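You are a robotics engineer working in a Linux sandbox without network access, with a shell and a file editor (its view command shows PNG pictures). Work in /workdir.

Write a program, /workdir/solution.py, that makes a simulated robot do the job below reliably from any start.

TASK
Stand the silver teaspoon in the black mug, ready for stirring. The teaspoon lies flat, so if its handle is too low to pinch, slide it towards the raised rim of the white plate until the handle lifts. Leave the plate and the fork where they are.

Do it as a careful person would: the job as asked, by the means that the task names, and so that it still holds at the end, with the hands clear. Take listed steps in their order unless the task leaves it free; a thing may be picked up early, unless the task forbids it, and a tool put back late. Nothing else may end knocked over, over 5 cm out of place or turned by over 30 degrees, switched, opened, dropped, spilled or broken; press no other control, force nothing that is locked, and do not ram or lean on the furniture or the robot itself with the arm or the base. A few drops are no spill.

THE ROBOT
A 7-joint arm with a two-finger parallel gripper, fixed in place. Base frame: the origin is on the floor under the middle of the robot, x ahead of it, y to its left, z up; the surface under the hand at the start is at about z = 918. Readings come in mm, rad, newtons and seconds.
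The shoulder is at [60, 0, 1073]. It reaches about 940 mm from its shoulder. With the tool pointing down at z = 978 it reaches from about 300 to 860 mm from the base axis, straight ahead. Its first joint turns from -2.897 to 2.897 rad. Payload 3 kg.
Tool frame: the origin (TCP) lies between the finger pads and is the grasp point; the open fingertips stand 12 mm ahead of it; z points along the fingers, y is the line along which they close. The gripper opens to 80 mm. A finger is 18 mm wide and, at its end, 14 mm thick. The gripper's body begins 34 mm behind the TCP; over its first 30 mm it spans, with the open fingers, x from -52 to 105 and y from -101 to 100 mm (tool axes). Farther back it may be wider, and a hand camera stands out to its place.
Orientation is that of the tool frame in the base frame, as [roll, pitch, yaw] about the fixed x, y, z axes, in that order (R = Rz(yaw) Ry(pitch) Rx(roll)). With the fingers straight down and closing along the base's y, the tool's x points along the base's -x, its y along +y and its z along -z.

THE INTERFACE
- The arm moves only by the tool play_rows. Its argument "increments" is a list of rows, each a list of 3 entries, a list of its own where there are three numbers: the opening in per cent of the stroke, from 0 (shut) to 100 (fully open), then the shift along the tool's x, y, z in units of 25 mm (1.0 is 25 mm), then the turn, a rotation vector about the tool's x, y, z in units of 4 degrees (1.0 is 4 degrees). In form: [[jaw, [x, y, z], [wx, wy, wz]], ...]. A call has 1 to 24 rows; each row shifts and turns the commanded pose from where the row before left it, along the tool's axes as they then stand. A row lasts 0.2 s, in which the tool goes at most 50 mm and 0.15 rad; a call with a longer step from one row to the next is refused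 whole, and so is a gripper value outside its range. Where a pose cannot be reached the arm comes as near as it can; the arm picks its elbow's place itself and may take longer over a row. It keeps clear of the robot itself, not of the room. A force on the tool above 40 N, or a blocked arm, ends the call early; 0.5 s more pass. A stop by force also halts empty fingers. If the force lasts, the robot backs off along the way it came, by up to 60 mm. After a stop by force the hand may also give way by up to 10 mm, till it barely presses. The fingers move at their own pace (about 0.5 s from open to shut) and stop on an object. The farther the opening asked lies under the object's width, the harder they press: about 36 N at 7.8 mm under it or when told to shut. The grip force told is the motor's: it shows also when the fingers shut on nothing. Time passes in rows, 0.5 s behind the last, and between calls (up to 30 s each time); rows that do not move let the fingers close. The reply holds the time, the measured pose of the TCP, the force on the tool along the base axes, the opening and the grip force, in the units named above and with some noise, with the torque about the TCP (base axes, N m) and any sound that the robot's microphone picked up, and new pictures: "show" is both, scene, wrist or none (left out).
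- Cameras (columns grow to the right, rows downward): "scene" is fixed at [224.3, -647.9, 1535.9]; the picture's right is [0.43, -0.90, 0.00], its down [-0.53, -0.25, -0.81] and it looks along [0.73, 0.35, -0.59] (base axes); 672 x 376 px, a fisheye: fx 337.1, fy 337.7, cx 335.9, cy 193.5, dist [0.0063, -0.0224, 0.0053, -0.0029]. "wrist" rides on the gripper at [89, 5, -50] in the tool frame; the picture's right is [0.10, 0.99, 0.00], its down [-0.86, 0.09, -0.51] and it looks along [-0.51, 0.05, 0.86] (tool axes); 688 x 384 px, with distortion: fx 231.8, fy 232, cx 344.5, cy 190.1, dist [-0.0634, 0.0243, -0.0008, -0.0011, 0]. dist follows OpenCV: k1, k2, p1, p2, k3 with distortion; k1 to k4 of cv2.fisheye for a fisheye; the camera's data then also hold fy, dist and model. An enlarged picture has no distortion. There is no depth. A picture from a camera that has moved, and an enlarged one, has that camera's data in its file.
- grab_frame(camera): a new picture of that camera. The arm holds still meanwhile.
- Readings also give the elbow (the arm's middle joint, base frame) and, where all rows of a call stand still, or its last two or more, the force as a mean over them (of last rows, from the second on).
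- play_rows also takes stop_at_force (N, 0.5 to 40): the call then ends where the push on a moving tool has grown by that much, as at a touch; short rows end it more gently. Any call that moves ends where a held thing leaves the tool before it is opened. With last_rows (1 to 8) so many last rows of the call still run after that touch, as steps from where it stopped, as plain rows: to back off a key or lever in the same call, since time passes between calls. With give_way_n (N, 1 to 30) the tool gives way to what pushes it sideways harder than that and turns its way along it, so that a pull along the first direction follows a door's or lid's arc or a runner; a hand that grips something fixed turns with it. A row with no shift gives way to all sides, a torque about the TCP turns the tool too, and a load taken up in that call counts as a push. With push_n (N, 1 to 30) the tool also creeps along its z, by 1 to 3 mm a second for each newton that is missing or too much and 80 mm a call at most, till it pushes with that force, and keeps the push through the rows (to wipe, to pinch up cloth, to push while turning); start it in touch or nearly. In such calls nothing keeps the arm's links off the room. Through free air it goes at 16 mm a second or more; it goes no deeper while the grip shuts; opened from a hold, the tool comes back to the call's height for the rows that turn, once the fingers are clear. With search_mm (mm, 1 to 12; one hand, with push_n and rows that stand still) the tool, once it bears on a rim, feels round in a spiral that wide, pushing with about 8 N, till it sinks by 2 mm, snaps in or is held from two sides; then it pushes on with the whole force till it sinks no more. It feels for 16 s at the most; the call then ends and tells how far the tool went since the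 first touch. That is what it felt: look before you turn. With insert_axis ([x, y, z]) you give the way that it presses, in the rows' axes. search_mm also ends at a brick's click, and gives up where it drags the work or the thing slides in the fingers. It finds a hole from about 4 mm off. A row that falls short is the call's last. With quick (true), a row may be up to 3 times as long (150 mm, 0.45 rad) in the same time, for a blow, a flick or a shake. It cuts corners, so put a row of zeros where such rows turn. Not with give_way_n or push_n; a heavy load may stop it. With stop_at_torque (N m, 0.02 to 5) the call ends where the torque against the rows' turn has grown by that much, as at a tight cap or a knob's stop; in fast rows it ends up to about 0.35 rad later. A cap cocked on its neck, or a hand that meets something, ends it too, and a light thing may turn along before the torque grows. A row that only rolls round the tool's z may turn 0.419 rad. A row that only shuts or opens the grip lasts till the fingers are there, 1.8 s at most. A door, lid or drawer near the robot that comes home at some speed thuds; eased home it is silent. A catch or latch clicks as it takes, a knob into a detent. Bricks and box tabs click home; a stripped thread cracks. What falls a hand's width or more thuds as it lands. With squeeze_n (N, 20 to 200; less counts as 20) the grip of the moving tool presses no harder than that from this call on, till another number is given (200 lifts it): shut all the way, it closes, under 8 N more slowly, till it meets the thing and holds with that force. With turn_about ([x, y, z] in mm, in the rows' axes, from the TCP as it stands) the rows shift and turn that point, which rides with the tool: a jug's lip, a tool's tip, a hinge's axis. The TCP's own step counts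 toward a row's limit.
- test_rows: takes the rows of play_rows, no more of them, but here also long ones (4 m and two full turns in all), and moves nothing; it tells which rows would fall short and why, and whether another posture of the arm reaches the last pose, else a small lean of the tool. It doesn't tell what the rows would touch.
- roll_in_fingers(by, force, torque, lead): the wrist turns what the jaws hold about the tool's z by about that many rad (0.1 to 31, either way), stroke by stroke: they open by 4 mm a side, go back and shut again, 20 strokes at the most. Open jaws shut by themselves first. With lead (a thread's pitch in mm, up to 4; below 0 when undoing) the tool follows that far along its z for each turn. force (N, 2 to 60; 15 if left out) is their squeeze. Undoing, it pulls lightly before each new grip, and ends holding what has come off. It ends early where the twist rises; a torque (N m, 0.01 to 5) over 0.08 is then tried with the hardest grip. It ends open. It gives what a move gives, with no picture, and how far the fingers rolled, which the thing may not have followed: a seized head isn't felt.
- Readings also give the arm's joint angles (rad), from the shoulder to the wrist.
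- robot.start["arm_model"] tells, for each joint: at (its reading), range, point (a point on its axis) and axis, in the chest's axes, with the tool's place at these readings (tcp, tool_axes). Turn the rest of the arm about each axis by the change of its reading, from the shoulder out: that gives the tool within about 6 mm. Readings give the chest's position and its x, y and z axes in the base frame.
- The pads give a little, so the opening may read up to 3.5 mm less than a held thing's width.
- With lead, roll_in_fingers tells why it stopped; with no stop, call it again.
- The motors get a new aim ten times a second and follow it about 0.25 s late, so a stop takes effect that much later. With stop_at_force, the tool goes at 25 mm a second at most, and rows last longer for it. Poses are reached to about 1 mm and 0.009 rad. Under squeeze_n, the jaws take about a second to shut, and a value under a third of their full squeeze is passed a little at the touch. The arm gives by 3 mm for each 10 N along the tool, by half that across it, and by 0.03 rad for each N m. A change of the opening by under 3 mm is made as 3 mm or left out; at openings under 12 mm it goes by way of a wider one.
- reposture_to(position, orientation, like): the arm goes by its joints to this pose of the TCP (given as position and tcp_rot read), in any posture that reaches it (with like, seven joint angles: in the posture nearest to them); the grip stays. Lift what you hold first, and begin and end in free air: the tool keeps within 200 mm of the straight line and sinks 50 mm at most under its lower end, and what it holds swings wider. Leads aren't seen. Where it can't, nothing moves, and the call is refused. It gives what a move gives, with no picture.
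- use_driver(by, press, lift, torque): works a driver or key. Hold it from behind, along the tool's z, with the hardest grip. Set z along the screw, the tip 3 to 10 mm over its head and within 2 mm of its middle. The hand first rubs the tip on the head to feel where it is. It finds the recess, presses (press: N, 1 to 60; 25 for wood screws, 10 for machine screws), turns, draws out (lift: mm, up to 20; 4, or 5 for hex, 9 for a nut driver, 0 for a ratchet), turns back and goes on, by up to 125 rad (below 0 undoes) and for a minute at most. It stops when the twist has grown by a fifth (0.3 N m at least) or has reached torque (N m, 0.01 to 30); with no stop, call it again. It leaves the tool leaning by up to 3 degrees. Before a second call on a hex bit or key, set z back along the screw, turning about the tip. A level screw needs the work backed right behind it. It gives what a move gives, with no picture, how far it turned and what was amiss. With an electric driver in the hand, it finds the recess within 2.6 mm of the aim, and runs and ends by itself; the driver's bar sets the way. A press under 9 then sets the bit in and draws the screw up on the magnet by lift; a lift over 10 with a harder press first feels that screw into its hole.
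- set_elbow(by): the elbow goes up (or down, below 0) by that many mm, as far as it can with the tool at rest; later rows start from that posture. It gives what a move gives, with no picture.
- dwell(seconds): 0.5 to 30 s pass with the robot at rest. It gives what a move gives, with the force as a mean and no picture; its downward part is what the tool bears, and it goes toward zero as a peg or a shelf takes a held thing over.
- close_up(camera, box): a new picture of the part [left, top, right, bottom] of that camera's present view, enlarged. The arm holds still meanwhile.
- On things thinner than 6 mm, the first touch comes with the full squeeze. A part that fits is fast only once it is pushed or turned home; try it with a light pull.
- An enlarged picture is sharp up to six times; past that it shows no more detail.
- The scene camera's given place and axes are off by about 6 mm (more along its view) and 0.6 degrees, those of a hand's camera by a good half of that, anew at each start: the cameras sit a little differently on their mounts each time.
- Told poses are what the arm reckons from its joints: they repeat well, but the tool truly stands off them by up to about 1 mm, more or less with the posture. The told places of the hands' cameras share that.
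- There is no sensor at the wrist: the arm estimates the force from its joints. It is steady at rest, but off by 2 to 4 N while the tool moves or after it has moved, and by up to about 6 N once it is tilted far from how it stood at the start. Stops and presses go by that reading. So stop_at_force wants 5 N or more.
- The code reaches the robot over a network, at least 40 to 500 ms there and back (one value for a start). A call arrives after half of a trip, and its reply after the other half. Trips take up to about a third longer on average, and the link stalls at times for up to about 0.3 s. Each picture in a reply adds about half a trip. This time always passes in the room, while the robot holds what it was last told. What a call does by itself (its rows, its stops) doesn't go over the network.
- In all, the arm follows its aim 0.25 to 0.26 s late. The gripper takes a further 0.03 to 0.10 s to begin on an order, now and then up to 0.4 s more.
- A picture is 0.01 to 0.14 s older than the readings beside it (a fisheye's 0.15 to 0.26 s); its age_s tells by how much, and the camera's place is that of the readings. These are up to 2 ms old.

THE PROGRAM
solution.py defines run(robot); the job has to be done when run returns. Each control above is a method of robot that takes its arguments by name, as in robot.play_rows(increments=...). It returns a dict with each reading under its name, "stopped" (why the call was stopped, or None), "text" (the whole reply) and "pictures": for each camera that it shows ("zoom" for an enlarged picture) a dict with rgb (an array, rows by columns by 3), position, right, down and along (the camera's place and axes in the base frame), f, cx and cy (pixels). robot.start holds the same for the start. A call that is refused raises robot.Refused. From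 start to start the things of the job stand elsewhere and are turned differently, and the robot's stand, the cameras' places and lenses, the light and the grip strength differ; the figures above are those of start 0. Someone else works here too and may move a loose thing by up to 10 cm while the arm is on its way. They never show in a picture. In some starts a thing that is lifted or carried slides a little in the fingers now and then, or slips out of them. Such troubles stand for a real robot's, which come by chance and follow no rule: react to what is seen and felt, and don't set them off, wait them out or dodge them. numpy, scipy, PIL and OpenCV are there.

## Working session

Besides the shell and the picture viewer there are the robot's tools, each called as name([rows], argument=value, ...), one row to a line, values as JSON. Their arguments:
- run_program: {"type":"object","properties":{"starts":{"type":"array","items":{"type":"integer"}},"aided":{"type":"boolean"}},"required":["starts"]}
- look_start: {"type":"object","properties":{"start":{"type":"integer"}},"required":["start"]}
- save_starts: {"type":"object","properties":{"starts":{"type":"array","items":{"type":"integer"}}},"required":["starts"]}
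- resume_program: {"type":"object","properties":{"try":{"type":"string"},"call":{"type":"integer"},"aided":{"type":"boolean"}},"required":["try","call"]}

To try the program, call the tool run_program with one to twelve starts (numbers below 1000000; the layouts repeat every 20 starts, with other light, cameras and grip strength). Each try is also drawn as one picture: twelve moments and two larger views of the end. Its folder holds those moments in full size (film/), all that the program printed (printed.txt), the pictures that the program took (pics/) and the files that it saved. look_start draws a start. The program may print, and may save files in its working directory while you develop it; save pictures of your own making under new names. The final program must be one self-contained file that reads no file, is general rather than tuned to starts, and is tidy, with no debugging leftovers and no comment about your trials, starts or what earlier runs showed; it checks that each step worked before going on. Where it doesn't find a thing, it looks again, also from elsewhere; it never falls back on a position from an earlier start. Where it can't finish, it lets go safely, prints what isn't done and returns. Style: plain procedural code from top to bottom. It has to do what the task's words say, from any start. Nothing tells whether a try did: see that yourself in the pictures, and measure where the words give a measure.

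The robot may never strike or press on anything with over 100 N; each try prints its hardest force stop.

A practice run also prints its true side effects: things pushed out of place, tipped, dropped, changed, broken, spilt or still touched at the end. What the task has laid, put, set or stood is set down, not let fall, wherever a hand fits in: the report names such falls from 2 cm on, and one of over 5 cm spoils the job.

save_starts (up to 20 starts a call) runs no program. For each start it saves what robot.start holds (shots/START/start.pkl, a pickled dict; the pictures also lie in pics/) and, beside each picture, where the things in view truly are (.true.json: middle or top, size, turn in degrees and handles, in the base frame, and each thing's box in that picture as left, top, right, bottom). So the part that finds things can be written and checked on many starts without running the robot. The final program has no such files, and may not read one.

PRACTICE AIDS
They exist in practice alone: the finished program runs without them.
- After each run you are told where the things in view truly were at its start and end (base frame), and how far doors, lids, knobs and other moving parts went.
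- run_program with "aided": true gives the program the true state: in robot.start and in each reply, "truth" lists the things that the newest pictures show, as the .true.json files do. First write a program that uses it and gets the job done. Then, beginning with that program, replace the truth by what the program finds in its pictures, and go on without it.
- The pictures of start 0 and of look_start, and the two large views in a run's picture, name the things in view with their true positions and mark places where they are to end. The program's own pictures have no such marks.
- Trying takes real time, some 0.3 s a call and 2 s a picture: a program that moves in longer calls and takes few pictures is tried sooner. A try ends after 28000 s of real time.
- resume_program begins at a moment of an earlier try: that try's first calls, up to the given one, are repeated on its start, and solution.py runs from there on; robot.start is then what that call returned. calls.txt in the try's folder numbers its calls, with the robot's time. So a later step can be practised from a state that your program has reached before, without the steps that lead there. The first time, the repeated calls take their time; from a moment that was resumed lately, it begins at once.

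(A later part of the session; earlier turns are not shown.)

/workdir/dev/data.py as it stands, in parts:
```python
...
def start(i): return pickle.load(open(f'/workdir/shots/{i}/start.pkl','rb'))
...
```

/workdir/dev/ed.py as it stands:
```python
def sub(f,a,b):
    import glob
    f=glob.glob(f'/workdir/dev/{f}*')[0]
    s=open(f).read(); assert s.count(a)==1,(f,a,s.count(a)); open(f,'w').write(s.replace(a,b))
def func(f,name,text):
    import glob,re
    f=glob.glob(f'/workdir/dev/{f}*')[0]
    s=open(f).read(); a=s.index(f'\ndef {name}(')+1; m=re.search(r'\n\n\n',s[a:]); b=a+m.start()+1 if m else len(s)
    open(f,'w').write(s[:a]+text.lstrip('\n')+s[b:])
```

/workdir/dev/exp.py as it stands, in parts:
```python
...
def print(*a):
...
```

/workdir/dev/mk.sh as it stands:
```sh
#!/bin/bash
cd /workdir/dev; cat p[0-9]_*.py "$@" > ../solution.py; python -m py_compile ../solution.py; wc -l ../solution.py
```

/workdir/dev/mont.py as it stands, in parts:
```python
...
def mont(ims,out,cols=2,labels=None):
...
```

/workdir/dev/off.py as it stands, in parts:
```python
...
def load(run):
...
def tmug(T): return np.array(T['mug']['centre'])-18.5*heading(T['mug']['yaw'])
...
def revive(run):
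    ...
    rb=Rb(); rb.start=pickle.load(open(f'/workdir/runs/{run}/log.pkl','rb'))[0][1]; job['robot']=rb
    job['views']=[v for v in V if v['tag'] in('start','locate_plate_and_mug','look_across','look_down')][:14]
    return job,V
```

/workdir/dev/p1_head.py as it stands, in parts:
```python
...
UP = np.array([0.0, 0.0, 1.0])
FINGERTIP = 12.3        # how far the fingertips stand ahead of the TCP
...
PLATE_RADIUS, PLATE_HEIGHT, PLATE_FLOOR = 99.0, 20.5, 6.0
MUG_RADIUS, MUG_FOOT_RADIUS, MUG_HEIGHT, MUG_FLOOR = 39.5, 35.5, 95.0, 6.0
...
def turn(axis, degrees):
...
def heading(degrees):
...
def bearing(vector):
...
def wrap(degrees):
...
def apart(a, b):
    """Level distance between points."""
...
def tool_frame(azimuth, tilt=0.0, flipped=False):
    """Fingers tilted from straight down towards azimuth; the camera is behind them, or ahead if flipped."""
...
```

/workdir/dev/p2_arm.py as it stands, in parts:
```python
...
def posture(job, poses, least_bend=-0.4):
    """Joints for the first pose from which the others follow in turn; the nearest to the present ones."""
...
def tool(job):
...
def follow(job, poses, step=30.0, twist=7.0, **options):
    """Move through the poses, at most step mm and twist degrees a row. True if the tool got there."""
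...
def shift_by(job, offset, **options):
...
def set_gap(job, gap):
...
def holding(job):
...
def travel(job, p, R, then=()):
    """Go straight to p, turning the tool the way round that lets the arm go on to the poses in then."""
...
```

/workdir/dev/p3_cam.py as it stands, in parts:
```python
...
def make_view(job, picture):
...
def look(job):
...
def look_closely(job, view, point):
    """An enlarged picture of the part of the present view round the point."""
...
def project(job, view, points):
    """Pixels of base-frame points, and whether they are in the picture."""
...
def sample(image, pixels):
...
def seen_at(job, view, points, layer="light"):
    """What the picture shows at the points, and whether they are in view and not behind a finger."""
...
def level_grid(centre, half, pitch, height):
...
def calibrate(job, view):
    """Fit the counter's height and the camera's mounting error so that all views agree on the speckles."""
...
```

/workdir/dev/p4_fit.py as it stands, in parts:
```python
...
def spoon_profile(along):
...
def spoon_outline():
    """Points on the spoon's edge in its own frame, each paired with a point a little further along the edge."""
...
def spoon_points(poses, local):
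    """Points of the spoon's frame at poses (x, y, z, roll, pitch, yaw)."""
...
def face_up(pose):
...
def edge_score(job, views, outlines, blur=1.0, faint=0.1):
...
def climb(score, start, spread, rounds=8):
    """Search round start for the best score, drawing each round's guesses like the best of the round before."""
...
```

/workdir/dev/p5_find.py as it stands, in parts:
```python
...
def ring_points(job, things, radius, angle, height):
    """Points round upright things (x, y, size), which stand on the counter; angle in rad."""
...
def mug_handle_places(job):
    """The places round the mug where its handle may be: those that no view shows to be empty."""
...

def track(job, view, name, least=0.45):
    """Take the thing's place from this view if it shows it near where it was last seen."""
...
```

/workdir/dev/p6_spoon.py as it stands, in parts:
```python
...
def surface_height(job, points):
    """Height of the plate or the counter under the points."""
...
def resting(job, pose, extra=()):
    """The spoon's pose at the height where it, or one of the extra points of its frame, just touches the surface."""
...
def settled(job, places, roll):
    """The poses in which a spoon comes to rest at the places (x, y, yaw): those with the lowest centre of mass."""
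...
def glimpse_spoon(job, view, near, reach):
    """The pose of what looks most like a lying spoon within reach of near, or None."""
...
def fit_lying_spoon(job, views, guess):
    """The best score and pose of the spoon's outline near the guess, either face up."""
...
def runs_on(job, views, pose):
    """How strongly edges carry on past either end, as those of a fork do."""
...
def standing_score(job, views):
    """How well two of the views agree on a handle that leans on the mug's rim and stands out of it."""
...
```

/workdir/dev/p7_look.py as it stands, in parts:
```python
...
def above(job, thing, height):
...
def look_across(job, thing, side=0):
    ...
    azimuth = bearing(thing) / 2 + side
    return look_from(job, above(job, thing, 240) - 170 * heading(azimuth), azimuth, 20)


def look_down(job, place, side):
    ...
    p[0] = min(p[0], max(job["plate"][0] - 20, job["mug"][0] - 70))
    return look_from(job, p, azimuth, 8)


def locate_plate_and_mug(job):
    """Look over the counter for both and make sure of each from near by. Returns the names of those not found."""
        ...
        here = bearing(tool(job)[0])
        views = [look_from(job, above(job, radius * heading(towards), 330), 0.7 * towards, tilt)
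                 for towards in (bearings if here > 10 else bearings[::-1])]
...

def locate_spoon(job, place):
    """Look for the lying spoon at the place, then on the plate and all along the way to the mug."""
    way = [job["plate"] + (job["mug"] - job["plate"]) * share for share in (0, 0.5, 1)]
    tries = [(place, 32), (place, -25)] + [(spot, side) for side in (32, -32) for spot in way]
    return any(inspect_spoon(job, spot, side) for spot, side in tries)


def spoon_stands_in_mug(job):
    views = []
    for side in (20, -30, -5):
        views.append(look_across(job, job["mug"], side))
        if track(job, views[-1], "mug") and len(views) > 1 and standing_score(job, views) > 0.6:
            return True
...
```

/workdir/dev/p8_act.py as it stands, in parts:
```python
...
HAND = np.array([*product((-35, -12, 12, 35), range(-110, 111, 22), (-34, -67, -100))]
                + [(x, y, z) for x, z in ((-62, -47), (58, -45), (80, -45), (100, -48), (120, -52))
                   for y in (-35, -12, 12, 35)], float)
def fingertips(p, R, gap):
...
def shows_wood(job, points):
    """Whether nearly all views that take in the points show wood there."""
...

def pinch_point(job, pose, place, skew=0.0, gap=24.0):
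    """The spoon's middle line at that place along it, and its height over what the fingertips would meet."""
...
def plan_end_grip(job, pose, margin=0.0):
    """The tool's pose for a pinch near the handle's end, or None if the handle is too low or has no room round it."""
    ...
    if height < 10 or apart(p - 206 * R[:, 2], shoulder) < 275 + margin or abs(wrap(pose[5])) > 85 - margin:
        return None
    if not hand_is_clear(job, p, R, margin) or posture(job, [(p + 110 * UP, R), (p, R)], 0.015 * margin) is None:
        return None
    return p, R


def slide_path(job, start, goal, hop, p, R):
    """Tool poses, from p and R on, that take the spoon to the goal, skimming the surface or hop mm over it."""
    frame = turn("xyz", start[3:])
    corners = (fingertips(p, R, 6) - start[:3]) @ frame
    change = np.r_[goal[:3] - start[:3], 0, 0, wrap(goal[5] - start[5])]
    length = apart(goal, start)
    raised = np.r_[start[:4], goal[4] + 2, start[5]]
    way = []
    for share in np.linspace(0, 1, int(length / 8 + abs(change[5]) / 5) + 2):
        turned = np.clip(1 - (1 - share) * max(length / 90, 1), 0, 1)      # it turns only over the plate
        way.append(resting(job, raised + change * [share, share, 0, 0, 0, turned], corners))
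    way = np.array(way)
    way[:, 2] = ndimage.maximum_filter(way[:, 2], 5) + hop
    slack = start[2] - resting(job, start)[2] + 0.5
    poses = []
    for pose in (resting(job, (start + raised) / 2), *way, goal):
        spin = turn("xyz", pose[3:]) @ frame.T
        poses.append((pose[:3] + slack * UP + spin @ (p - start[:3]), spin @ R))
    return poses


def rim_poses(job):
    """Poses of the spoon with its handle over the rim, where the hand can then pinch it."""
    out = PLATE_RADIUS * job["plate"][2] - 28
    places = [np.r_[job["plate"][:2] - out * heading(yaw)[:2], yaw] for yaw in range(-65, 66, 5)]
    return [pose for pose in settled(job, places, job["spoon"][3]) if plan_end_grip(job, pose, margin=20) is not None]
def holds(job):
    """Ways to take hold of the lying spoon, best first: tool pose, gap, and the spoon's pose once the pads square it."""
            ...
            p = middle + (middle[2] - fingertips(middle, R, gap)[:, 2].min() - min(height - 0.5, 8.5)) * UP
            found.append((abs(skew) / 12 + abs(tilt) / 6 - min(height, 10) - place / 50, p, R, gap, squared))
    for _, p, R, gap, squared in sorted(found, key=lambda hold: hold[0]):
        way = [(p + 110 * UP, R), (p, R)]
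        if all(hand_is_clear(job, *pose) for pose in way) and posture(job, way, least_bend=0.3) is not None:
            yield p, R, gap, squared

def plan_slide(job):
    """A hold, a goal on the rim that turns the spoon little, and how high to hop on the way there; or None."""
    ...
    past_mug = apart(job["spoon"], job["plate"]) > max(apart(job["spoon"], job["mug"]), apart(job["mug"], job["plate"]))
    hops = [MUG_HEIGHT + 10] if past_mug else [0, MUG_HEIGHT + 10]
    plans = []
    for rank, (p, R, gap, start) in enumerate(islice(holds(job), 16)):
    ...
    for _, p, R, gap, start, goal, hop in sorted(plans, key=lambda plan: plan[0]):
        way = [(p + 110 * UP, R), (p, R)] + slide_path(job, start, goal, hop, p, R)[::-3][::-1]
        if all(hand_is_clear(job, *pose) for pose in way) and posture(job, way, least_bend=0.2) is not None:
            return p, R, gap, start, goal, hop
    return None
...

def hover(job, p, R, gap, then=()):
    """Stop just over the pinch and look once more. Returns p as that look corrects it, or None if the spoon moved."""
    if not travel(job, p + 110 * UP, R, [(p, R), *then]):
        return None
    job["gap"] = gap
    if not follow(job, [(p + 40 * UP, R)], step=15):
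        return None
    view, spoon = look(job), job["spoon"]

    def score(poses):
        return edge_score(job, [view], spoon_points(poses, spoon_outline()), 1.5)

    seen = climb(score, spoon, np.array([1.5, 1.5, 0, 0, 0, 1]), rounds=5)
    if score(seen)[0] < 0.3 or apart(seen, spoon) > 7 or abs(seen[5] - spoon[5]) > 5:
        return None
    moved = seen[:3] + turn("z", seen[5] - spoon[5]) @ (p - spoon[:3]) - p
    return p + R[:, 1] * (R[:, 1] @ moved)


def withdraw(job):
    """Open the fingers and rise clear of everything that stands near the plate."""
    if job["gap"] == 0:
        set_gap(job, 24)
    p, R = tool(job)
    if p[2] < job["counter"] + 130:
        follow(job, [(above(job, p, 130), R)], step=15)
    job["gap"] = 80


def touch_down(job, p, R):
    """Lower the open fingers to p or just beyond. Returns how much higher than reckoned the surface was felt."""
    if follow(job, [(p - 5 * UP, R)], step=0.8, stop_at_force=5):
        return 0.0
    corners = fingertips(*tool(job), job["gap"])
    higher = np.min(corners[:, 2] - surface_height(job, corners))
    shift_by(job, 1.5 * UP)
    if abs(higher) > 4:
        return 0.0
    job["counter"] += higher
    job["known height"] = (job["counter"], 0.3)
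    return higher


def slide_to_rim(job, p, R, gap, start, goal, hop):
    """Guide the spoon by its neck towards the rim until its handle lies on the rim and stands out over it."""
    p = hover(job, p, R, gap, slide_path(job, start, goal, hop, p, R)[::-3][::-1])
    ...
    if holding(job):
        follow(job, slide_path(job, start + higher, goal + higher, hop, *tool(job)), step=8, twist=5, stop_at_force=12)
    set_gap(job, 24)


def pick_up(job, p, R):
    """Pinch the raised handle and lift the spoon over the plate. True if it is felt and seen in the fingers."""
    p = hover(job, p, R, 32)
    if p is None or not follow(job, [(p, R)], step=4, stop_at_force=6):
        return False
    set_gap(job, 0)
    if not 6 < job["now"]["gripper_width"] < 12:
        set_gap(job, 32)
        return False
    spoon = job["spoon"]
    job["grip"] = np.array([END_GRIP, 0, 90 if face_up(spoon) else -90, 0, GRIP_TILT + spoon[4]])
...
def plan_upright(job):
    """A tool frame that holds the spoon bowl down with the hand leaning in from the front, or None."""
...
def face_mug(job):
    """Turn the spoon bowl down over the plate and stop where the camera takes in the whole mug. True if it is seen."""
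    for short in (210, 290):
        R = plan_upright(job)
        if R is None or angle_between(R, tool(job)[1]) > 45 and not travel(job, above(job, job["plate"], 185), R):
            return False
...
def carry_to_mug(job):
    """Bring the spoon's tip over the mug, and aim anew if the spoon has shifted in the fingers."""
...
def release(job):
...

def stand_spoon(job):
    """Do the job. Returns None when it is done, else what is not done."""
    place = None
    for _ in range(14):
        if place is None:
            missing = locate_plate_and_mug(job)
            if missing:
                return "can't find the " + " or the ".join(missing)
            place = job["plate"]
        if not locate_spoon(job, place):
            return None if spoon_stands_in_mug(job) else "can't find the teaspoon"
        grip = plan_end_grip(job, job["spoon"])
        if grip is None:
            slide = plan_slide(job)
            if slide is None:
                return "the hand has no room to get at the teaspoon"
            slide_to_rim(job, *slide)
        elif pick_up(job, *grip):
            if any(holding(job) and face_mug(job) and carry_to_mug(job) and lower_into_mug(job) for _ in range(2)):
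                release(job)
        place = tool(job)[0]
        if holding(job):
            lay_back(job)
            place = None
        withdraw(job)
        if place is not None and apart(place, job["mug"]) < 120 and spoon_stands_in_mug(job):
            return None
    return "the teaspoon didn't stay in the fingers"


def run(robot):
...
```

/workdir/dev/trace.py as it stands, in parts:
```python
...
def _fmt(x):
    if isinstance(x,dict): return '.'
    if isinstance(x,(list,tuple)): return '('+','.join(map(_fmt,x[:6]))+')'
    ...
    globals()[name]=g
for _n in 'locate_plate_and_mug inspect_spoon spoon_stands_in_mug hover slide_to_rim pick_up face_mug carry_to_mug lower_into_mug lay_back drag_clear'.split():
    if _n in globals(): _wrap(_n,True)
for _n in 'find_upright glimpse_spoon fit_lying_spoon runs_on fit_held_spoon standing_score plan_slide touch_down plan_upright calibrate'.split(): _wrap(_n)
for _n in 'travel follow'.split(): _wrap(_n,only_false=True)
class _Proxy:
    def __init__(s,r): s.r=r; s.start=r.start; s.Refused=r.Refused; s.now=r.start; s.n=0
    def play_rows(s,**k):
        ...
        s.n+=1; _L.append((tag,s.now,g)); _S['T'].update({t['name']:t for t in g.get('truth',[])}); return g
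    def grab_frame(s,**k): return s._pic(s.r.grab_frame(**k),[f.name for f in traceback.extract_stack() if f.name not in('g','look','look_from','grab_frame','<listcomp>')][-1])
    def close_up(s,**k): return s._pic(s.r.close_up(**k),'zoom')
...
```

View /tmp/a.png

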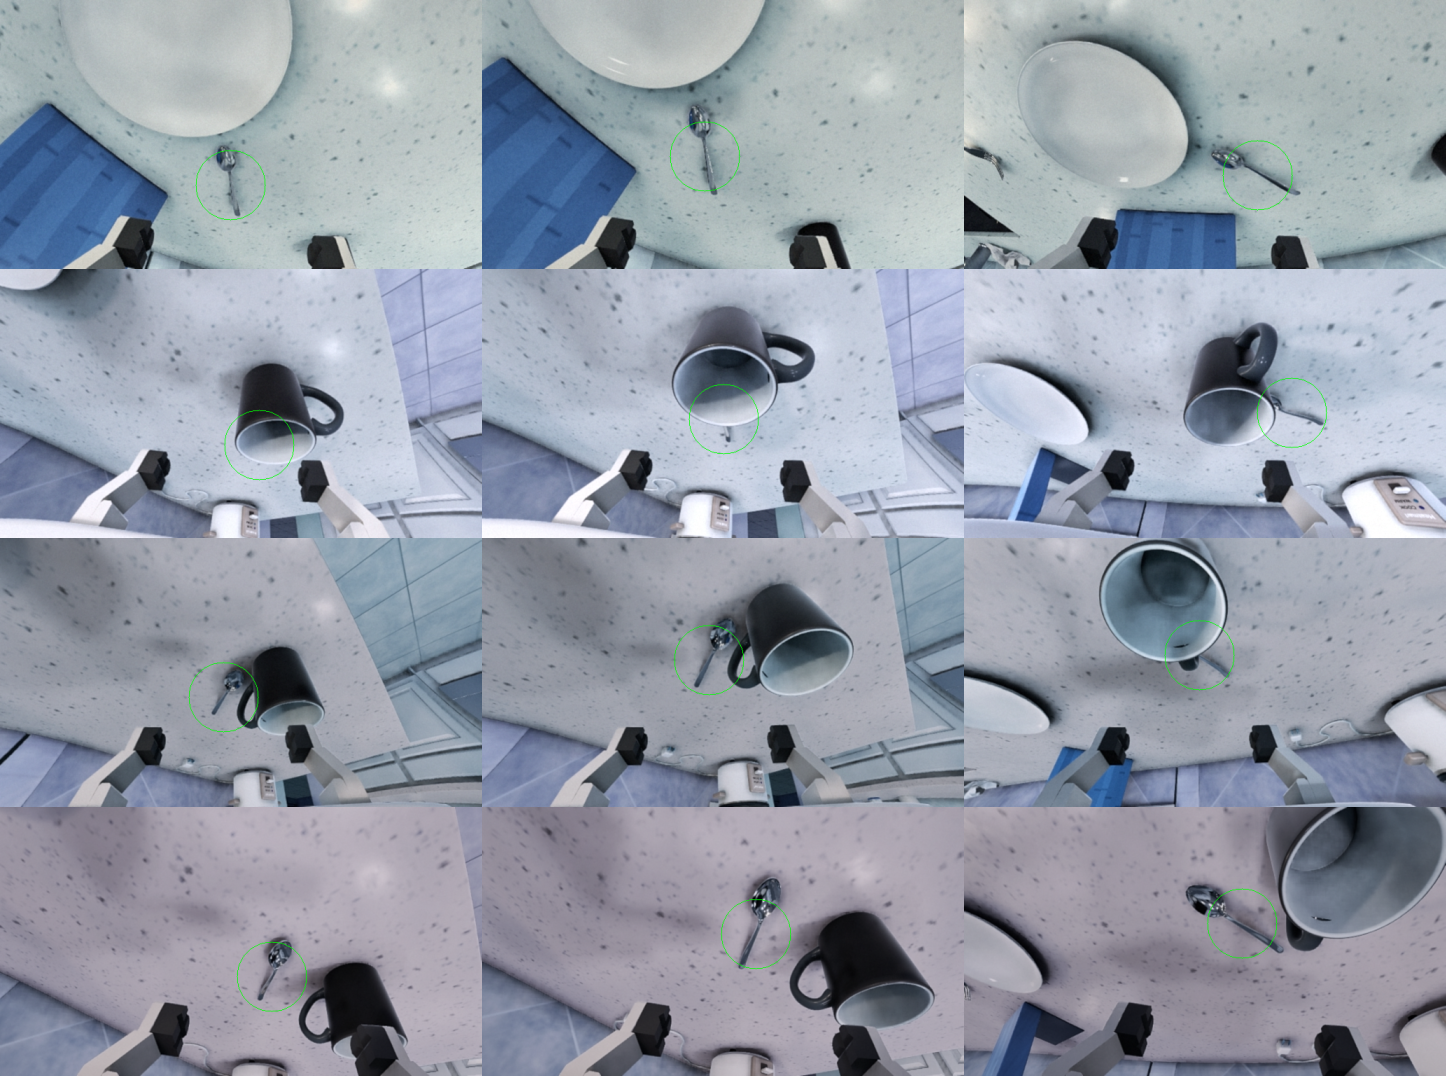

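```bash
cd /workdir; cat > dev/t.py <<'E'
exec(open('/workdir/dev/ed.py').read())
func('p8','hand_is_clear','''
def hand_is_clear(job, p, R, margin=0.0):
    """Whether the hand's body keeps off the surface, the mug with its handle and anything wooden that stands there."""
    points = p + HAND @ R.T
    height = points[:, 2:] - job["counter"]
    return not (np.any(points[:, 2] < surface_height(job, points))
                or np.any((height < MUG_HEIGHT + 5) & (apart(points[:, None], job["mug"]) < MUG_RADIUS + 2 + margin))
                or np.any((height < MUG_HEIGHT - 8) & (apart(points[:, None], job["mug handle"]) < 15 + margin))
                or np.any(shows_wood(job, np.array([points, points - (height - 6) * UP])).all(axis=0)))
''')
E
python dev/t.py
cat > dev/cover.py <<'E'
exec(open('/workdir/dev/off.py').read())
from multiprocessing import Pool
cv2.setNumThreads(1)
def one(s):
    job,V=revive(f'016_start{s}'); job['mug handle']=mug_handle_places(job); rng=np.random.default_rng(s); out=''
    job['now']=V[9]['now']; job['plate'][:2]=V[8]['T']['side plate']['centre'][:2]
    course=bearing(job['mug']-job['plate']); az=np.clip(bearing(job['mug'])/2,course-45,course+45)
    for x in range(-20,230,20):
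        for _ in range(50):
            a=az+rng.normal()*15; c=above(job,job['mug'],0)-x*heading(course)+(90+rng.normal()*20)*heading(a)+rng.normal(size=3)*(10+_)
            pose=settled(job,[[c[0],c[1],wrap(a+180+rng.normal()*15)]],0 if rng.random()<.8 else 180)[0]
            if apart(spoon_points(pose,spoon_outline()),job['mug']).min()>38: break
        job['spoon']=pose; t=time.time(); r=plan_slide(job)
        d=globals().get('plan_drag') and r is None and plan_drag(job)
        out+=f" {apart(pose,job['mug']):3.0f}"+('D ' if d else ('X ' if next(holds(job),None) is None else 'x ') if r is None else ('.' if r[2]==24 else 's')+('^' if r[-1]>50 else ' '))
    return f'{s} {len(job["mug handle"])} {out}'
print('\n'.join(Pool(2).map(one,range(60,72),1)))
E
time python dev/cover.py
```

```text
60 31  105X  108X  113X  103X   53X   76X   53X   43X   57X   81X  111x  129.^ 147. 
61 38  114X  105X  114X   62X   94X   84X   59X   79X  155.   64X  139s  152s  176. 
62 35  109X  100X  118x  107X  102s^  69X   59X  111s^  81X  108s  125s  141.  111s 
63 38  151X  132X  109X   84X   89X  114X   76X   69X   91X  120s  106x  143s  200. 
64 46  100X  111X  137X   67X   59X   56X   46X  100X   90X  116s  120s  109s  176. 
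65 43  112x  124x  148s^ 105.^  83X  113s^ 108s   85s^ 126s  107s  142s  153s  208. 
66 25  120s^ 113X  105X   98X   81X   92X   78X  106s^ 123s  132s  133s  167.  162. 
67 25  129x  119x  128s^  64X   81X   64X   89X   72X   87X  124s  125s  134s  151s 
68 28  128x  102X  115x  111s^  91X   70X  101s^  84X   99s  146.^ 166.  159.  154s 
69 26  114.^ 113.^ 112.^  91.^  69X   55X  112s   89X   91X  143s  141s  149.  168. 
70 21  115x  114s^ 121x  101X   61X   81X  109X   81X   98s  104s   51X  140s  148. 
71 18  114s^ 108.^ 123.^  94X   76X   91X   94.  106s  104s   94X  132s  138.  183. 
real	3m47.129s
user	7m24.790s
sys	0m0.646s
```

```bash
cd /workdir; cat > dev/t.py <<'E'
exec(open('/workdir/dev/ed.py').read())
# views
func('p7','look_from','''
def look_from(job, p, R):
    """A view from p, or from nearer to the robot if the arm doesn't get there."""
    for short in (0, 50, 100, 150):
        if travel(job, p - short * heading(bearing(p)), R):
            break
    view = look(job)
    if len(job["views"]) < 14:
        calibrate(job, view)
    job["views"].append(view)
    return view
''')
sub('p7','heading(azimuth), azimuth, 20)','heading(azimuth), tool_frame(azimuth, 20))')
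sub('p7','330), 0.7 * towards, tilt)','330), tool_frame(0.7 * towards, tilt))')
sub('p7','''    return look_from(job, p, azimuth, 8)
''','''    return look_from(job, p, tool_frame(azimuth, 8))


def look_over(job, place, side):
    """A view straight down on a place that the mug may hide: the hand leans in from the front, camera ahead."""
    away, azimuth = bearing(place[:2] - job["mug"][:2]), bearing(place) - 40
    eye = above(job, place, 160) + 70 * heading(away + 1.5 * side)
    return look_from(job, eye - 50 * heading(azimuth), tool_frame(azimuth, 30, flipped=True))
''')
func('p7','inspect_spoon','''
def inspect_spoon(job, look_at, place, side):
    """Measure the pose of a spoon that lies near the place, from two sides. True if it is there."""
    for reach in (190, 50):
        view = look_at(job, place, side)
        guess = glimpse_spoon(job, without_mug(job, view), place, reach)
        if guess is None:
            return False
        if apart(guess, place) < 50:
            break
        place = guess
    close_ups = [look_closely(job, view, guess[:3])]
    other = look_at(job, guess, -side)
    close_ups.append(look_closely(job, other, guess[:3]))
    for wide in (view, other):
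        track(job, wide, "plate")
        track(job, wide, "mug", least=0.55)
    close_ups = [without_mug(job, close_up) for close_up in close_ups]
    score, pose = fit_lying_spoon(job, close_ups, guess)
    if runs_on(job, close_ups, pose) > 0.25:
        job["not spoons"].append(guess)
        return False
    if score < 0.32:
        return False
    job["spoon"], job["mug handle"] = pose, mug_handle_places(job)
    return True
''')
func('p7','locate_spoon','''
def locate_spoon(job, place):
    """Look for the lying spoon at the place, then on the plate, all along the way to the mug and behind it."""
    way = [job["plate"] + (job["mug"] - job["plate"]) * share for share in (0, 0.5, 1)]
    spots = sorted([place, *way, job["mug"] + 110 * heading(20)], key=lambda spot: apart(spot, place))
    for side, spot in product((32, -25), spots):
        by_mug = apart(spot, job["mug"]) < min(220, apart(spot, job["plate"]) + 50)
        for look_at in (look_over, look_down) if by_mug else (look_down,):
            if inspect_spoon(job, look_at, spot, side):
                return True
    return False
''')
sub('p5','''def track(''','''def without_mug(job, view):
    """The view with what the mug hides marked as unseen."""
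    around = np.linspace(0, 2 * np.pi, 24)
    rings = [ring_points(job, job["mug"][None], radius + 2, around, height)[0]
             for radius, height in ((MUG_FOOT_RADIUS, 0), (MUG_RADIUS, MUG_HEIGHT))]
    pixels, inside = project(job, view, np.concatenate(rings))
    clear = view["clear"].copy()
    if inside.any():
        cv2.fillConvexPoly(clear, cv2.convexHull(pixels.astype(np.int32)), 0)
    return {**view, "clear": clear, "slopes": {}}


def track(''')
# slide
func('p8','slide_path','''
def slide_path(job, start, goal, hop, p, R):
    """Tool poses, from p and R on, that take the spoon to the goal with its lowest point hop mm over the surface."""
    frame = turn("xyz", start[3:])
    corners = (fingertips(p, R, 18) - start[:3]) @ frame
    change = np.r_[goal[:3] - start[:3], 0, 0, wrap(goal[5] - start[5])]
    length = apart(goal, start)
    raised = np.r_[start[:4], goal[4] + 2, start[5]]
    way = []
    for share in np.linspace(0, 1, int(length / 8 + abs(change[5]) / 5) + 2):
        turned = np.clip(1 - (1 - share) * max(length / 90, 1), 0, 1)      # it turns only over the plate
        way.append(resting(job, raised + change * [share, share, 0, 0, 0, turned], corners))
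    way = np.array(way)
    way[:, 2] = ndimage.maximum_filter(way[:, 2], 7)
    way = np.array([start, resting(job, (start + raised) / 2), *way]) + [0, 0, hop, 0, 0, 0]
    poses = []
    for pose in (*way, resting(job, goal, corners)):
        spin = turn("xyz", pose[3:]) @ frame.T
        poses.append((pose[:3] + UP + spin @ (p - start[:3]), spin @ R))
    return poses
''')
sub('p8','''    hops = [MUG_HEIGHT + 10] if past_mug else [0, MUG_HEIGHT + 10]
''','''    hops = [0 if apart(job["spoon"], job["plate"]) < 20 else 12, MUG_HEIGHT + 10][int(past_mug):]
''')
sub('p8','''    return None


# ---------------------------------------------------------------- steps
''','''    return None


def plan_drag(job):
    """Where to press the shut fingers on a spoon that lies too near the mug or the plate, and how to draw it out."""
    spoon = resting(job, job["spoon"])
    outline = spoon_points(spoon, spoon_outline())[0, :, 0]
    middle = (job["plate"] + job["mug"]) / 2
    pulls = []
    for pull in (90 * heading(towards) for towards in range(0, 360, 20)):
        swept = outline + np.linspace(0.2, 1, 5)[:, None, None] * pull
        if apart(swept, job["mug"]).min() > MUG_FOOT_RADIUS - 8 and apart(swept[-1], job["plate"]).min() > PLATE_RADIUS:
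            end = spoon[:3] + pull
            if apart(end, job["mug"]) > min(apart(spoon, job["mug"]) + 30, 170) and end[0] > min(spoon[0], middle[0]) - 50:
                pulls.append((apart(end, middle) / 2 - min(apart(end, job["mug"]), 200), pull))
    presses = []
    for place, azimuth, tilt in product((-60, 44) if face_up(spoon) else (-40, 44), range(0, 360, 15), (0, -15, 20, 35)):
        R = tool_frame(azimuth, tilt, flipped=True)
        spot = spoon_points(spoon, (place, 0, spoon_profile(place)[1 if face_up(spoon) else 2]))[0]
        p = spot - R @ (-9 * np.sign(tilt), 0, FINGERTIP)
        on_counter = surface_height(job, fingertips(p, R, 4)).max() < job["counter"] + 1
        if on_counter and has_room(job, [(p + 110 * UP, R), (p - 3 * UP, R)]):
            presses.append((abs(tilt) + reach_behind(job, p, R), p, R))
    for (_, p, R), (_, pull) in sorted(product(presses, pulls), key=lambda pair: pair[0][0] + pair[1][0]):
        if has_room(job, [(p + share * pull, R) for share in (0, 0.3, 0.6, 1)]):
            return p, R, pull
    return None


# ---------------------------------------------------------------- steps
''')
sub('p8','''def pinch_point(''','''def has_room(job, way):
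    return all(hand_is_clear(job, *pose) for pose in way) and posture(job, way, least_bend=0.2) is not None


def reach_behind(job, p, R):
    """How far the hand and the wrist get in among the things at the back of the counter."""
    points = p + np.vstack([HAND, (0, 0, -330)]) @ R.T
    return max(0.0, points[:, 0].max() - max(job["mug"][0], job["plate"][0]) - 130)


def pinch_point(''')
sub('p8','''        way = [(p + 110 * UP, R), (p, R)]
        if all(hand_is_clear(job, *pose) for pose in way) and posture(job, way, least_bend=0.3) is not None:
''','''        if has_room(job, [(p + 110 * UP, R), (p, R)]):
''')
sub('p8','''        way = [(p + 110 * UP, R), (p, R)] + slide_path(job, start, goal, hop, p, R)[::-3][::-1]
        if all(hand_is_clear(job, *pose) for pose in way) and posture(job, way, least_bend=0.2) is not None:
''','''        if has_room(job, [(p + 110 * UP, R), (p, R)] + slide_path(job, start, goal, hop, p, R)[::-3][::-1]):
''')
sub('p8','''            found.append((abs(skew) / 12 + abs(tilt) / 6 - min(height, 10) - place / 50, p, R, gap, squared))''',
'''            cost = abs(skew) / 12 + abs(tilt) / 6 + reach_behind(job, p, R) / 20 - min(height, 10) - place / 50
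            found.append((cost, p, R, gap, squared))''')
func('p8','hover','''
def hover(job, p, R, gap, then=()):
    """Stop just over the spoon and look once more. Returns p as that look corrects it, or None if the spoon moved."""
    if not travel(job, p + 110 * UP, R, [(p, R), *then]):
        return None
    job["gap"] = gap
    if not follow(job, [(p + 40 * UP, R)], step=5, stop_at_force=10):
        return None
    view, spoon, outline = without_mug(job, look(job)), job["spoon"], spoon_outline()
    if seen_at(job, view, spoon_points(spoon, outline))[1].mean() < 0.5:
        return p

    def score(poses):
        return edge_score(job, [view], spoon_points(poses, outline), 1.5)

    seen = climb(score, spoon, np.array([1.5, 1.5, 0, 0, 0, 1]), rounds=5)
    if score(seen)[0] < 0.25 or apart(seen, spoon) > 7 or abs(seen[5] - spoon[5]) > 5:
        return None
    moved = seen[:3] + turn("z", seen[5] - spoon[5]) @ (p - spoon[:3]) - p
    return p + R[:, 1] * (R[:, 1] @ moved)
''')
func('p8','touch_down','''
def touch_down(job, p, R):
    """Lower the open fingers to p and feel for a level surface. Returns how much higher than reckoned it is."""
    corners = fingertips(p, R, job["gap"])
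    surface = surface_height(job, corners)
    probing = np.ptp(surface) < 1 and corners[:, 2].min() < surface[0] + 4
    if follow(job, [(p - 5 * probing * UP, R)], step=0.8, stop_at_force=5):
        return 0.0
    higher = fingertips(*tool(job), job["gap"])[:, 2].min() - surface[0]
    shift_by(job, 1.5 * UP)
    if not probing or abs(higher) > 4:
        return 0.0
    job["counter"] += higher
    job["known height"] = (job["counter"], 0.3)
    return higher
''')
sub('p8','''stop_at_force=12)
    set_gap(job, 24)
''','''stop_at_force=12)
    set_gap(job, 18)


def drag_clear(job, p, R, pull):
    """Press lightly on the spoon with the fingertips and draw it along the counter."""
    p = hover(job, p, R, 0, [(p + pull, R)])
    if p is None or not follow(job, [(p + 8 * UP, R)], step=4, stop_at_force=6):
        return
    if not follow(job, [(p - 18 * UP, R)], step=0.8, stop_at_force=5):
        p = tool(job)[0] - 1.5 * UP
        follow(job, [(p, R), (p + pull, R)], step=5, stop_at_force=20)
    shift_by(job, 25 * UP, step=8)
''')
func('p8','withdraw','''
def withdraw(job):
    """Rise clear of everything that stands near the plate; the fingers open with the next move."""
    p, R = tool(job)
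    if p[2] < job["counter"] + 130:
        follow(job, [(above(job, p, 130), R)], step=15)
    job["gap"] = 80
''')
func('p8','stand_spoon','''
def stand_spoon(job):
    """Do the job. Returns None when it is done, else what is not done."""
    place = None
    for _ in range(16):
        if place is None:
            missing = locate_plate_and_mug(job)
            if missing:
                return "can't find the " + " or the ".join(missing)
            place = job["plate"]
        if not locate_spoon(job, place):
            return None if spoon_stands_in_mug(job) else "can't find the teaspoon"
        if grip := plan_end_grip(job, job["spoon"]):
            if pick_up(job, *grip) and any(face_mug(job) and carry_to_mug(job) and lower_into_mug(job) for _ in range(2)):
                release(job)
        elif slide := plan_slide(job):
            slide_to_rim(job, *slide)
        elif drag := plan_drag(job):
            drag_clear(job, *drag)
        else:
            return "the hand has no room to get at the teaspoon"
        place = tool(job)[0]
        if holding(job):
            lay_back(job)
            place = None
        withdraw(job)
        if grip and place is not None and apart(place, job["mug"]) < 120 and spoon_stands_in_mug(job):
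            return None
    return "the teaspoon didn't stay in the fingers"
''')
sub('p8','''        R = plan_upright(job)
        if R is None or angle''','''        R = plan_upright(job) if holding(job) else None
        if R is None or angle''')
sub('p7','standing_score(job, views) > 0.6','standing_score(job, views) > 0.5')
sub('trace',"plan_slide touch_down","plan_slide plan_drag touch_down")
sub('trace',"    if isinstance(x,dict): return '.'","    if isinstance(x,dict) or callable(x): return '.'")
sub('off',"'look_across','look_down')][:14]","'look_across','look_down','look_over')]")
E
python dev/t.py
cat > dev/resume.py <<'E'

def _resume(run_name,npics,place):
    L=pickle.load(open(f'/workdir/runs/{run_name}/log.pkl','rb'))[:npics]; J=pickle.load(open(f'/workdir/runs/{run_name}/job.pkl','rb'))
    first=locate_plate_and_mug; loc=locate_spoon
    def lpm(job):
        now=job['now']; job.update(J); job['robot'].start=L[0][1]; job['views']=[]; job['not spoons']=[]; _L[:]=L
        for tag,r,g in L:
            job['now']=r
            if tag in('start','locate_plate_and_mug','look_across','look_down','look_over'): job['views'].append(make_view(job,g['pictures']['wrist']))
        job['views']+=job['views'][-1:]*max(0,14-len(job['views']))
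        job['now']=now; globals()['locate_plate_and_mug']=first; return []
    def ls(job,p):
        globals()['locate_spoon']=loc; return loc(job,np.array([*place,0.]))
    globals().update(locate_plate_and_mug=lpm,locate_spoon=ls)
E
cat > dev/case.py <<'E'
_resume('016_start71',19,(436,459))
E
dev/mk.sh trace.py resume.py case.py; python --version; grep -n "grab" runs/016_start71/calls.txt | sed -n 12,20p; sed -i 's/range(-20,230,20)/range(-20,170,20)/' dev/cover.py
```

```text
1114 ../solution.py
Python 3.13.15
39:39 78.4 s grab_frame
42:42 85.6 s grab_frame
47:47 93.8 s grab_frame
49:49 98.2 s grab_frame
51:51 101.8 s grab_frame
53:53 106.5 s grab_frame
55:55 110.0 s grab_frame
58:58 115.0 s grab_frame
61:61 118.5 s grab_frame
```

resume_program(try="016_start71", call=45, aided=true)

```text
start 71: the program crashed; ended at 91 s after 0 calls; force stops 0; side effects: none; picture: runs/017_start71/film.png
truly, at the start (base frame, mm): teaspoon middle [505.0, 108.0, 929.0], turned 1.0 degrees; mug middle [420.0, 527.0, 963.0], turned -4.0 degrees; side plate middle [505.0, 108.0, 925.0], turned 1.0 degrees
truly, at the end (base frame, mm): teaspoon middle [509.0, 521.0, 923.0], turned -156.0 degrees; mug middle [420.0, 527.0, 963.0], turned -4.0 degrees; side plate middle [505.0, 108.0, 925.0], turned 1.0 degrees
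truly, parts that move: first corner drawer slides from 0 (shut) to 380 (open) mm: 0 at the start, 0 to 0 on the way, 0 at the end; second corner drawer slides from 0 (shut) to 380 (open) mm: 0 at the start, 0 to 0 on the way, 0 at the end
Traceback (most recent call last):
  File "solution.py", line 1097, in run
    try: _run(_Proxy(robot))
         ~~~~^^^^^^^^^^^^^^^
  File "solution.py", line 1036, in run
    job["views"].append(make_view(job, robot.start["pictures"]["wrist"]))
                                       ~~~~~~~~~~~~~~~~~~~~~~~^^^^^^^^^
KeyError: 'wrist'

During handling of the above exception, another exception occurred:

Traceback (most recent call last):
  File "solution.py", line 1099, in run
    pickle.dump(_L,open('log.pkl','wb')); j=_S['job']; pickle.dump({k:v for k,v in j.items() if k not in('robot','views','matches')},open('job.pkl','wb'))
                                            ~~^^^^^^^
KeyError: 'job'
```

```bash
cd /workdir; python dev/brief.py runs/017*; time python dev/cover.py
```

```text
===== runs/017_start71
60 22  105X  108X  113X  103X   53X   76D   53D   43X   57D   81D 
61 26  114X  105X  114X   62X   94D   84D   59X   79D  155.   64D 
62 27  109D  100D  118D  107D  102s^  69D   59D  111s^  81D  108s 
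63 21  151X  132X  109X   84X   89X  114X   76D   69D   91D  120s 
64 38  100X  111X  137X   67X   59X   56X   46X  100D   90D  116s 
65 16  112s^ 124s^ 148s^ 105.^  83X  113s^ 108s   85s^ 126s  107. 
66 14  120s^ 113D  105X   98D   81X   92D   78D  106s  123s  132s 
67 18  129D  119s^ 128s^  64D   81D   64D   89D   72D   87D  124s 
68 13  128s^ 102D  115D  111s^  91D   70X  101s   84D   99s  146s 
69 23  114.^ 113.^ 112s^  91.^  69D   55X  112s   89D   91D  143s 
70 19  115D  114s^ 121D  101D   61D   81D  109D   81D   98s  104s 
71 16  114s^ 108.^ 123s^  94D   76X   91X   94s  106s  104s   94D /workdir/dev/brief.py:16: SyntaxWarning: invalid escape sequence '\S'
  print(l,end='\n' if re.match('< (slide_to|spoon_st|\S+ False)',l) else ' ')
Traceback (most recent call last):
  File "/workdir/dev/brief.py", line 4, in <module>
    text=open(f'{run}/log.txt').read()
         ~~~~^^^^^^^^^^^^^^^^^^
FileNotFoundError: [Errno 2] No such file or directory: 'runs/017_start71/log.txt'

real	3m26.731s
user	6m39.118s
sys	0m0.677s
```

```bash
cd /workdir; sed -i "s/re.match('< (slide_to|/re.match(r'< (slide_to|/" dev/brief.py; cat > dev/t.py <<'E'
exec(open('/workdir/dev/ed.py').read())
sub('trace','s.start=r.start;',"s.start=_S.get('start',r.start);")
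sub('resume',"    first=locate","    _S['start']=L[0][1]\n    first=locate")
sub('resume',"now=job['now'];","now=job['robot'].now;")
E
python dev/t.py; dev/mk.sh trace.py resume.py case.py
```

```text
1115 ../solution.py
```

resume_program(try="016_start71", call=45, aided=true)

```text
start 71: the program ran to its end; ended at 232 s after 61 calls; force stops 0; side effects: mug was pushed out of place; picture: runs/018_start71/film.png
truly, at the start (base frame, mm): teaspoon middle [505.0, 108.0, 929.0], turned 1.0 degrees; mug middle [420.0, 527.0, 963.0], turned -4.0 degrees; side plate middle [505.0, 108.0, 925.0], turned 1.0 degrees
truly, at the end (base frame, mm): teaspoon middle [421.0, 574.0, 986.0], turned -130.0 degrees; mug middle [416.0, 573.0, 963.0], turned 62.0 degrees; side plate middle [505.0, 108.0, 925.0], turned 1.0 degrees
truly, parts that move: second corner drawer slides from 0 (shut) to 380 (open) mm: 0 at the start, 0 to 0 on the way, 0 at the end
The teaspoon stands in the mug.
```

```bash
cd /workdir; python dev/brief.py runs/018*; echo "_resume('016_start64',22,(389,545))" > dev/case.py; dev/mk.sh trace.py resume.py case.py
```

```text
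===== runs/018_start71
fit (0.26,[514 514 913 -36 0.5 28 ]) < insp False   true [509 521 923] -156 13 
fit (0.37,[507 522 913 -10 1.3 -155]) < insp True   true [509 521 923] -156 13  plan_slide ([513 523 930],R,41,[508 526 915 -10 1.3 -195],[473 44 927 -10 8. 65 ],12)  STOP 22 r 14: force [1.9 -2.3 1.8] [513 524 930] 41.7 touch_down 0.91 shut 24 2.4  < slide_to_rim None
fit (0.52,[463 44 927 3.2 7.3 84]) < insp True   true [465 45 935] 84 7  shut 42 9.3  < pick_up True < face_mug True < carry_to_mug True shut 51 9.3  STOP 55 r 20: force [2.3 -2.1 1.9] [414 566 1043] 9.3 < lower_into_mug True standing_score 0.84 < spoon_stands_in_mug True   true [421 574 986] -130 67

1115 ../solution.py
```

resume_program(try="016_start64", call=55, aided=true)

```text
start 64: the program ran to its end; ended at 369 s after 118 calls; force stops 0; side effects: none; picture: runs/019_start64/film.png
truly, at the start (base frame, mm): teaspoon middle [441.0, 211.0, 937.0], turned 4.0 degrees; mug middle [366.0, 686.0, 971.0], turned -17.0 degrees; side plate middle [441.0, 211.0, 934.0], turned 4.0 degrees; fork middle [473.0, 24.0, 935.0], turned -9.0 degrees; bamboo stand middle [717.0, 75.0, 1044.0], turned 30.0 degrees
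truly, at the end (base frame, mm): teaspoon middle [364.0, 711.0, 996.0], turned -125.0 degrees; mug middle [366.0, 686.0, 971.0], turned -17.0 degrees; side plate middle [442.0, 212.0, 934.0], turned 5.0 degrees
truly, parts that move: rice cooker lever turns from 0 (shut) to 12 (open) degrees: 0 at the start, 0 to 0 on the way, 0 at the end
The teaspoon stands in the mug.
```

```bash
cd /workdir; python dev/brief.py runs/019*; echo "_resume('016_start65',32,(502,455))" > dev/case.py; dev/mk.sh trace.py resume.py case.py
```

```text
===== runs/019_start64
fit (0.49,[439 617 921 15 -0. -138]) < insp True   true [437 622 931] -137 18  plan_slide ([447 627 939],R,56,[434 628 923 15 -0. -193],[411 273 936 15 8. -65 ],12)  STOP 15 r 17: force [1.1 -2.1 -0.5] [447 627 937] 56.1 touch_down -0.89 shut 17 6.0  STOP 18 r 11: SLIP [0.8 -3.0 -1.5] [442 607 961] 0.0 < slide_to_rim None
fit (0.50,[435 623 937 196 4.1 164]) runs_on 0.21 < insp True   true [434 621 932] 167 176  plan_slide ([481 610 942],R,31,[433 607 937 196 4.1 184],[411 273 945 196 5.7 -65 ],12) < hover None < slide_to_rim None
glimpse_spoon None < insp False   true [368 614 932] 166 176
fit (0.50,[367 611 939 176 3.4 166]) < insp True   true [368 614 932] 166 176  plan_slide None plan_drag ([404 607 951],R,[15 -88 0. ]) STOP 48 r 24: force [0.1 -1.6 1.3] [404 607 941] 0.0 < drag_clear None   true [368 614 932] 166 176 fit (0.24,[392 527 933 157 0.5 -11]) < insp False   true [385 526 932] 165 176 
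fit (0.49,[385 524 937 177 4.4 165]) < insp True   true [385 526 932] 165 176  plan_slide ([403 519 936],R,24,[385 524 938 177 4.4 165],[410 274 945 177 5.7 -65 ],12) STOP 68 r 17: force [-0.4 -1.3 0.4] [402 519 935] 24.3 touch_down 0.32 shut 70 6.3  < slide_to_rim None
fit (0.57,[411 280 946 172 7.5 -62]) < insp True   true [408 281 942] -64 173  shut 87 9.3  STOP 88 r 10: SLIP [-1.4 0.5 0.3] [411 266 1057] 0.0 < pick_up False
fit (0.57,[417 269 944 172 5.6 -62]) < insp True   true [413 270 940] -64 175  shut 100 9.3  < pick_up True < face_mug True < carry_to_mug True shut 108 9.3  STOP 112 r 19: force [-3.9 1.4 1.2] [357 699 1052] 9.3 < lower_into_mug True standing_score 0.99 < spoon_stands_in_mug True   true [364 711 996] -125 114

1115 ../solution.py
```

resume_program(try="016_start65", call=83, aided=true)

```text
start 65: the program ran to its end; ended at 344 s after 65 calls; force stops 0; side effects: none; picture: runs/020_start65/film.png
truly, at the start (base frame, mm): teaspoon middle [510.0, 143.0, 919.0], turned -6.0 degrees; mug middle [465.0, 492.0, 953.0], turned 147.0 degrees; side plate middle [510.0, 143.0, 916.0], turned -6.0 degrees
truly, at the end (base frame, mm): teaspoon middle [495.0, 497.0, 976.0], turned -134.0 degrees; mug middle [465.0, 492.0, 953.0], turned 147.0 degrees; side plate middle [509.0, 142.0, 916.0], turned -5.0 degrees
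truly, parts that move: second corner drawer slides from 0 (shut) to 380 (open) mm: 0 at the start, 0 to 0 on the way, 0 at the end; first corner drawer slides from 0 (shut) to 380 (open) mm: 0 at the start, 0 to 0 on the way, 0 at the end; rice cooker lever turns from 0 (shut) to 12 (open) degrees: 0 at the start, 0 to 0 on the way, 0 at the end
The teaspoon stands in the mug.
```

```bash
cd /workdir; python dev/brief.py runs/020*
```

```text
===== runs/020_start65
fit (0.21,[579 573 922 185 4.8 53]) < insp False   true [571 572 913] -128 13 
glimpse_spoon None < insp False   true [571 572 913] -128 13
fit (0.46,[568 573 905 -18 2. -128 ]) < insp True   true [571 572 913] -128 13  plan_slide ([581 586 917],R,41,[563 584 906 -18 2. -168 ],[480 207 917 -18 8. -65 ],105.00)  STOP 26 r 16: force [-1.2 0.5 0.5] [581 586 917] 41.8 touch_down 0.61 shut 28 2.0  < slide_to_rim None
fit (0.48,[488 210 917 -1.3 8.2 -44 ]) < insp True   true [489 210 925] -44 8  shut 47 9.2  < pick_up True < face_mug True < carry_to_mug True shut 55 9.2  STOP 59 r 20: force [2.4 -0.9 -0.6] [489 491 1033] 9.2 < lower_into_mug True standing_score 0.66 < spoon_stands_in_mug True   true [495 497 976] -134 67
```

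```bash
cd /workdir; cat > dev/glim.py <<'E'
exec(open('/workdir/dev/off.py').read())
from multiprocessing import Pool
cv2.setNumThreads(1)
def one(run):
    job,V=revive(run); out=[]; job['not spoons']=[]; rng=np.random.default_rng(0)
    for k,v in enumerate(V):
        if v['tag'] not in('look_down','look_over') or k<14: continue
        T=v['T']; s=T['teaspoon']; c=np.array(s['centre']); job['mug'][:2]=tmug(T)[:2]; job['plate'][:2]=T['side plate']['centre'][:2]
        if 40<s['tilt']<140: continue
        w=without_mug(job,v); vis=seen_at(job,w,spoon_points(np.r_[c-7*UP,0,0,s['yaw']],spoon_outline()))[1].mean()
        if vis<.75 or apart(c,v['position'])>300: continue
        g=glimpse_spoon(job,w,c+90*heading(rng.uniform(0,360)),190)
        ok=g is not None and apart(g,c)<12 and abs(wrap(g[5]-s['yaw']))<10
        im=None
        if not ok:
            grid=level_grid(c,100,1,job['counter']+14); im=sample(v['rgb'],project(job,v,grid)[0])[...,::-1].copy()
        out.append((ok,run,k,v['tag'],None if g is None else (int(apart(g,c)),int(wrap(g[5]-s['yaw']))),im))
    return out
runs=[r.split('/')[1] for p in sys.argv[1:] for r in sorted(glob.glob('runs/'+p+'/job.pkl'))]
R=sum(Pool(2).map(one,runs,1),[]); B=[r for r in R if not r[0]]
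print(len(R),len(B),[r[1:5] for r in B])
if B: mont([r[5] for r in B[:21]],'/tmp/a.png',7)
E
time python dev/glim.py '01[5689]*' '020*'; cat dev/mont.py
```

```text
194 25 [('015_start51', 32, 'look_down', (6, -11)), ('016_start61', 18, 'look_down', None), ('016_start61', 19, 'look_down', (10, -10)), ('016_start61', 25, 'look_down', None), ('016_start61', 27, 'look_down', (110, -70)), ('016_start61', 32, 'look_down', (17, -8)), ('016_start61', 34, 'look_down', (45, -104)), ('016_start61', 41, 'look_down', (66, -136)), ('016_start61', 43, 'look_down', (14, -8)), ('016_start61', 47, 'look_down', None), ('016_start61', 55, 'look_down', (16, -4)), ('016_start61', 60, 'look_down', (15, -4)), ('016_start65', 52, 'look_down', (87, 144)), ('016_start70', 17, 'look_down', (12, -10)), ('016_start70', 18, 'look_down', (14, -14)), ('016_start70', 20, 'look_down', (77, 62)), ('016_start71', 21, 'look_down', (13, 0)), ('016_start71', 31, 'look_down', (14, 4)), ('016_start71', 37, 'look_down', (13, 0)), ('018_start71', 19, 'look_over', (12, 4)), ('018_start71', 24, 'look_down', (13, 0)), ('018_start71', 25, 'look_down', (12, 4)), ('019_start64', 49, 'look_down', (4, -12)), ('020_start65', 33, 'look_over', (2, -168)), ('020_start65', 40, 'look_over', (12, 8))]
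import sys,cv2,numpy as np
def mont(ims,out,cols=2,labels=None):
    h=max(i.shape[0] for i in ims); w=max(i.shape[1] for i in ims)
    rows=-(-len(ims)//cols); M=np.zeros((rows*h,cols*w,3),np.uint8)
    for k,i in enumerate(ims):
        if i.ndim==2: i=np.dstack([i]*3)
        i=np.ascontiguousarray(i)
        if labels: cv2.putText(i,str(labels[k]),(5,18),0,.55,(0,0,255),2)
        M[k//cols*h:k//cols*h+i.shape[0],k%cols*w:k%cols*w+i.shape[1]]=i
    cv2.imwrite(out,M)
if __name__=='__main__':
    f=sys.argv[3:]
    mont([cv2.imread(x) for x in f],sys.argv[1],int(sys.argv[2]),[x.split('/')[-1] for x in f])
real	0m49.032s
user	1m35.226s
sys	0m1.253s
```

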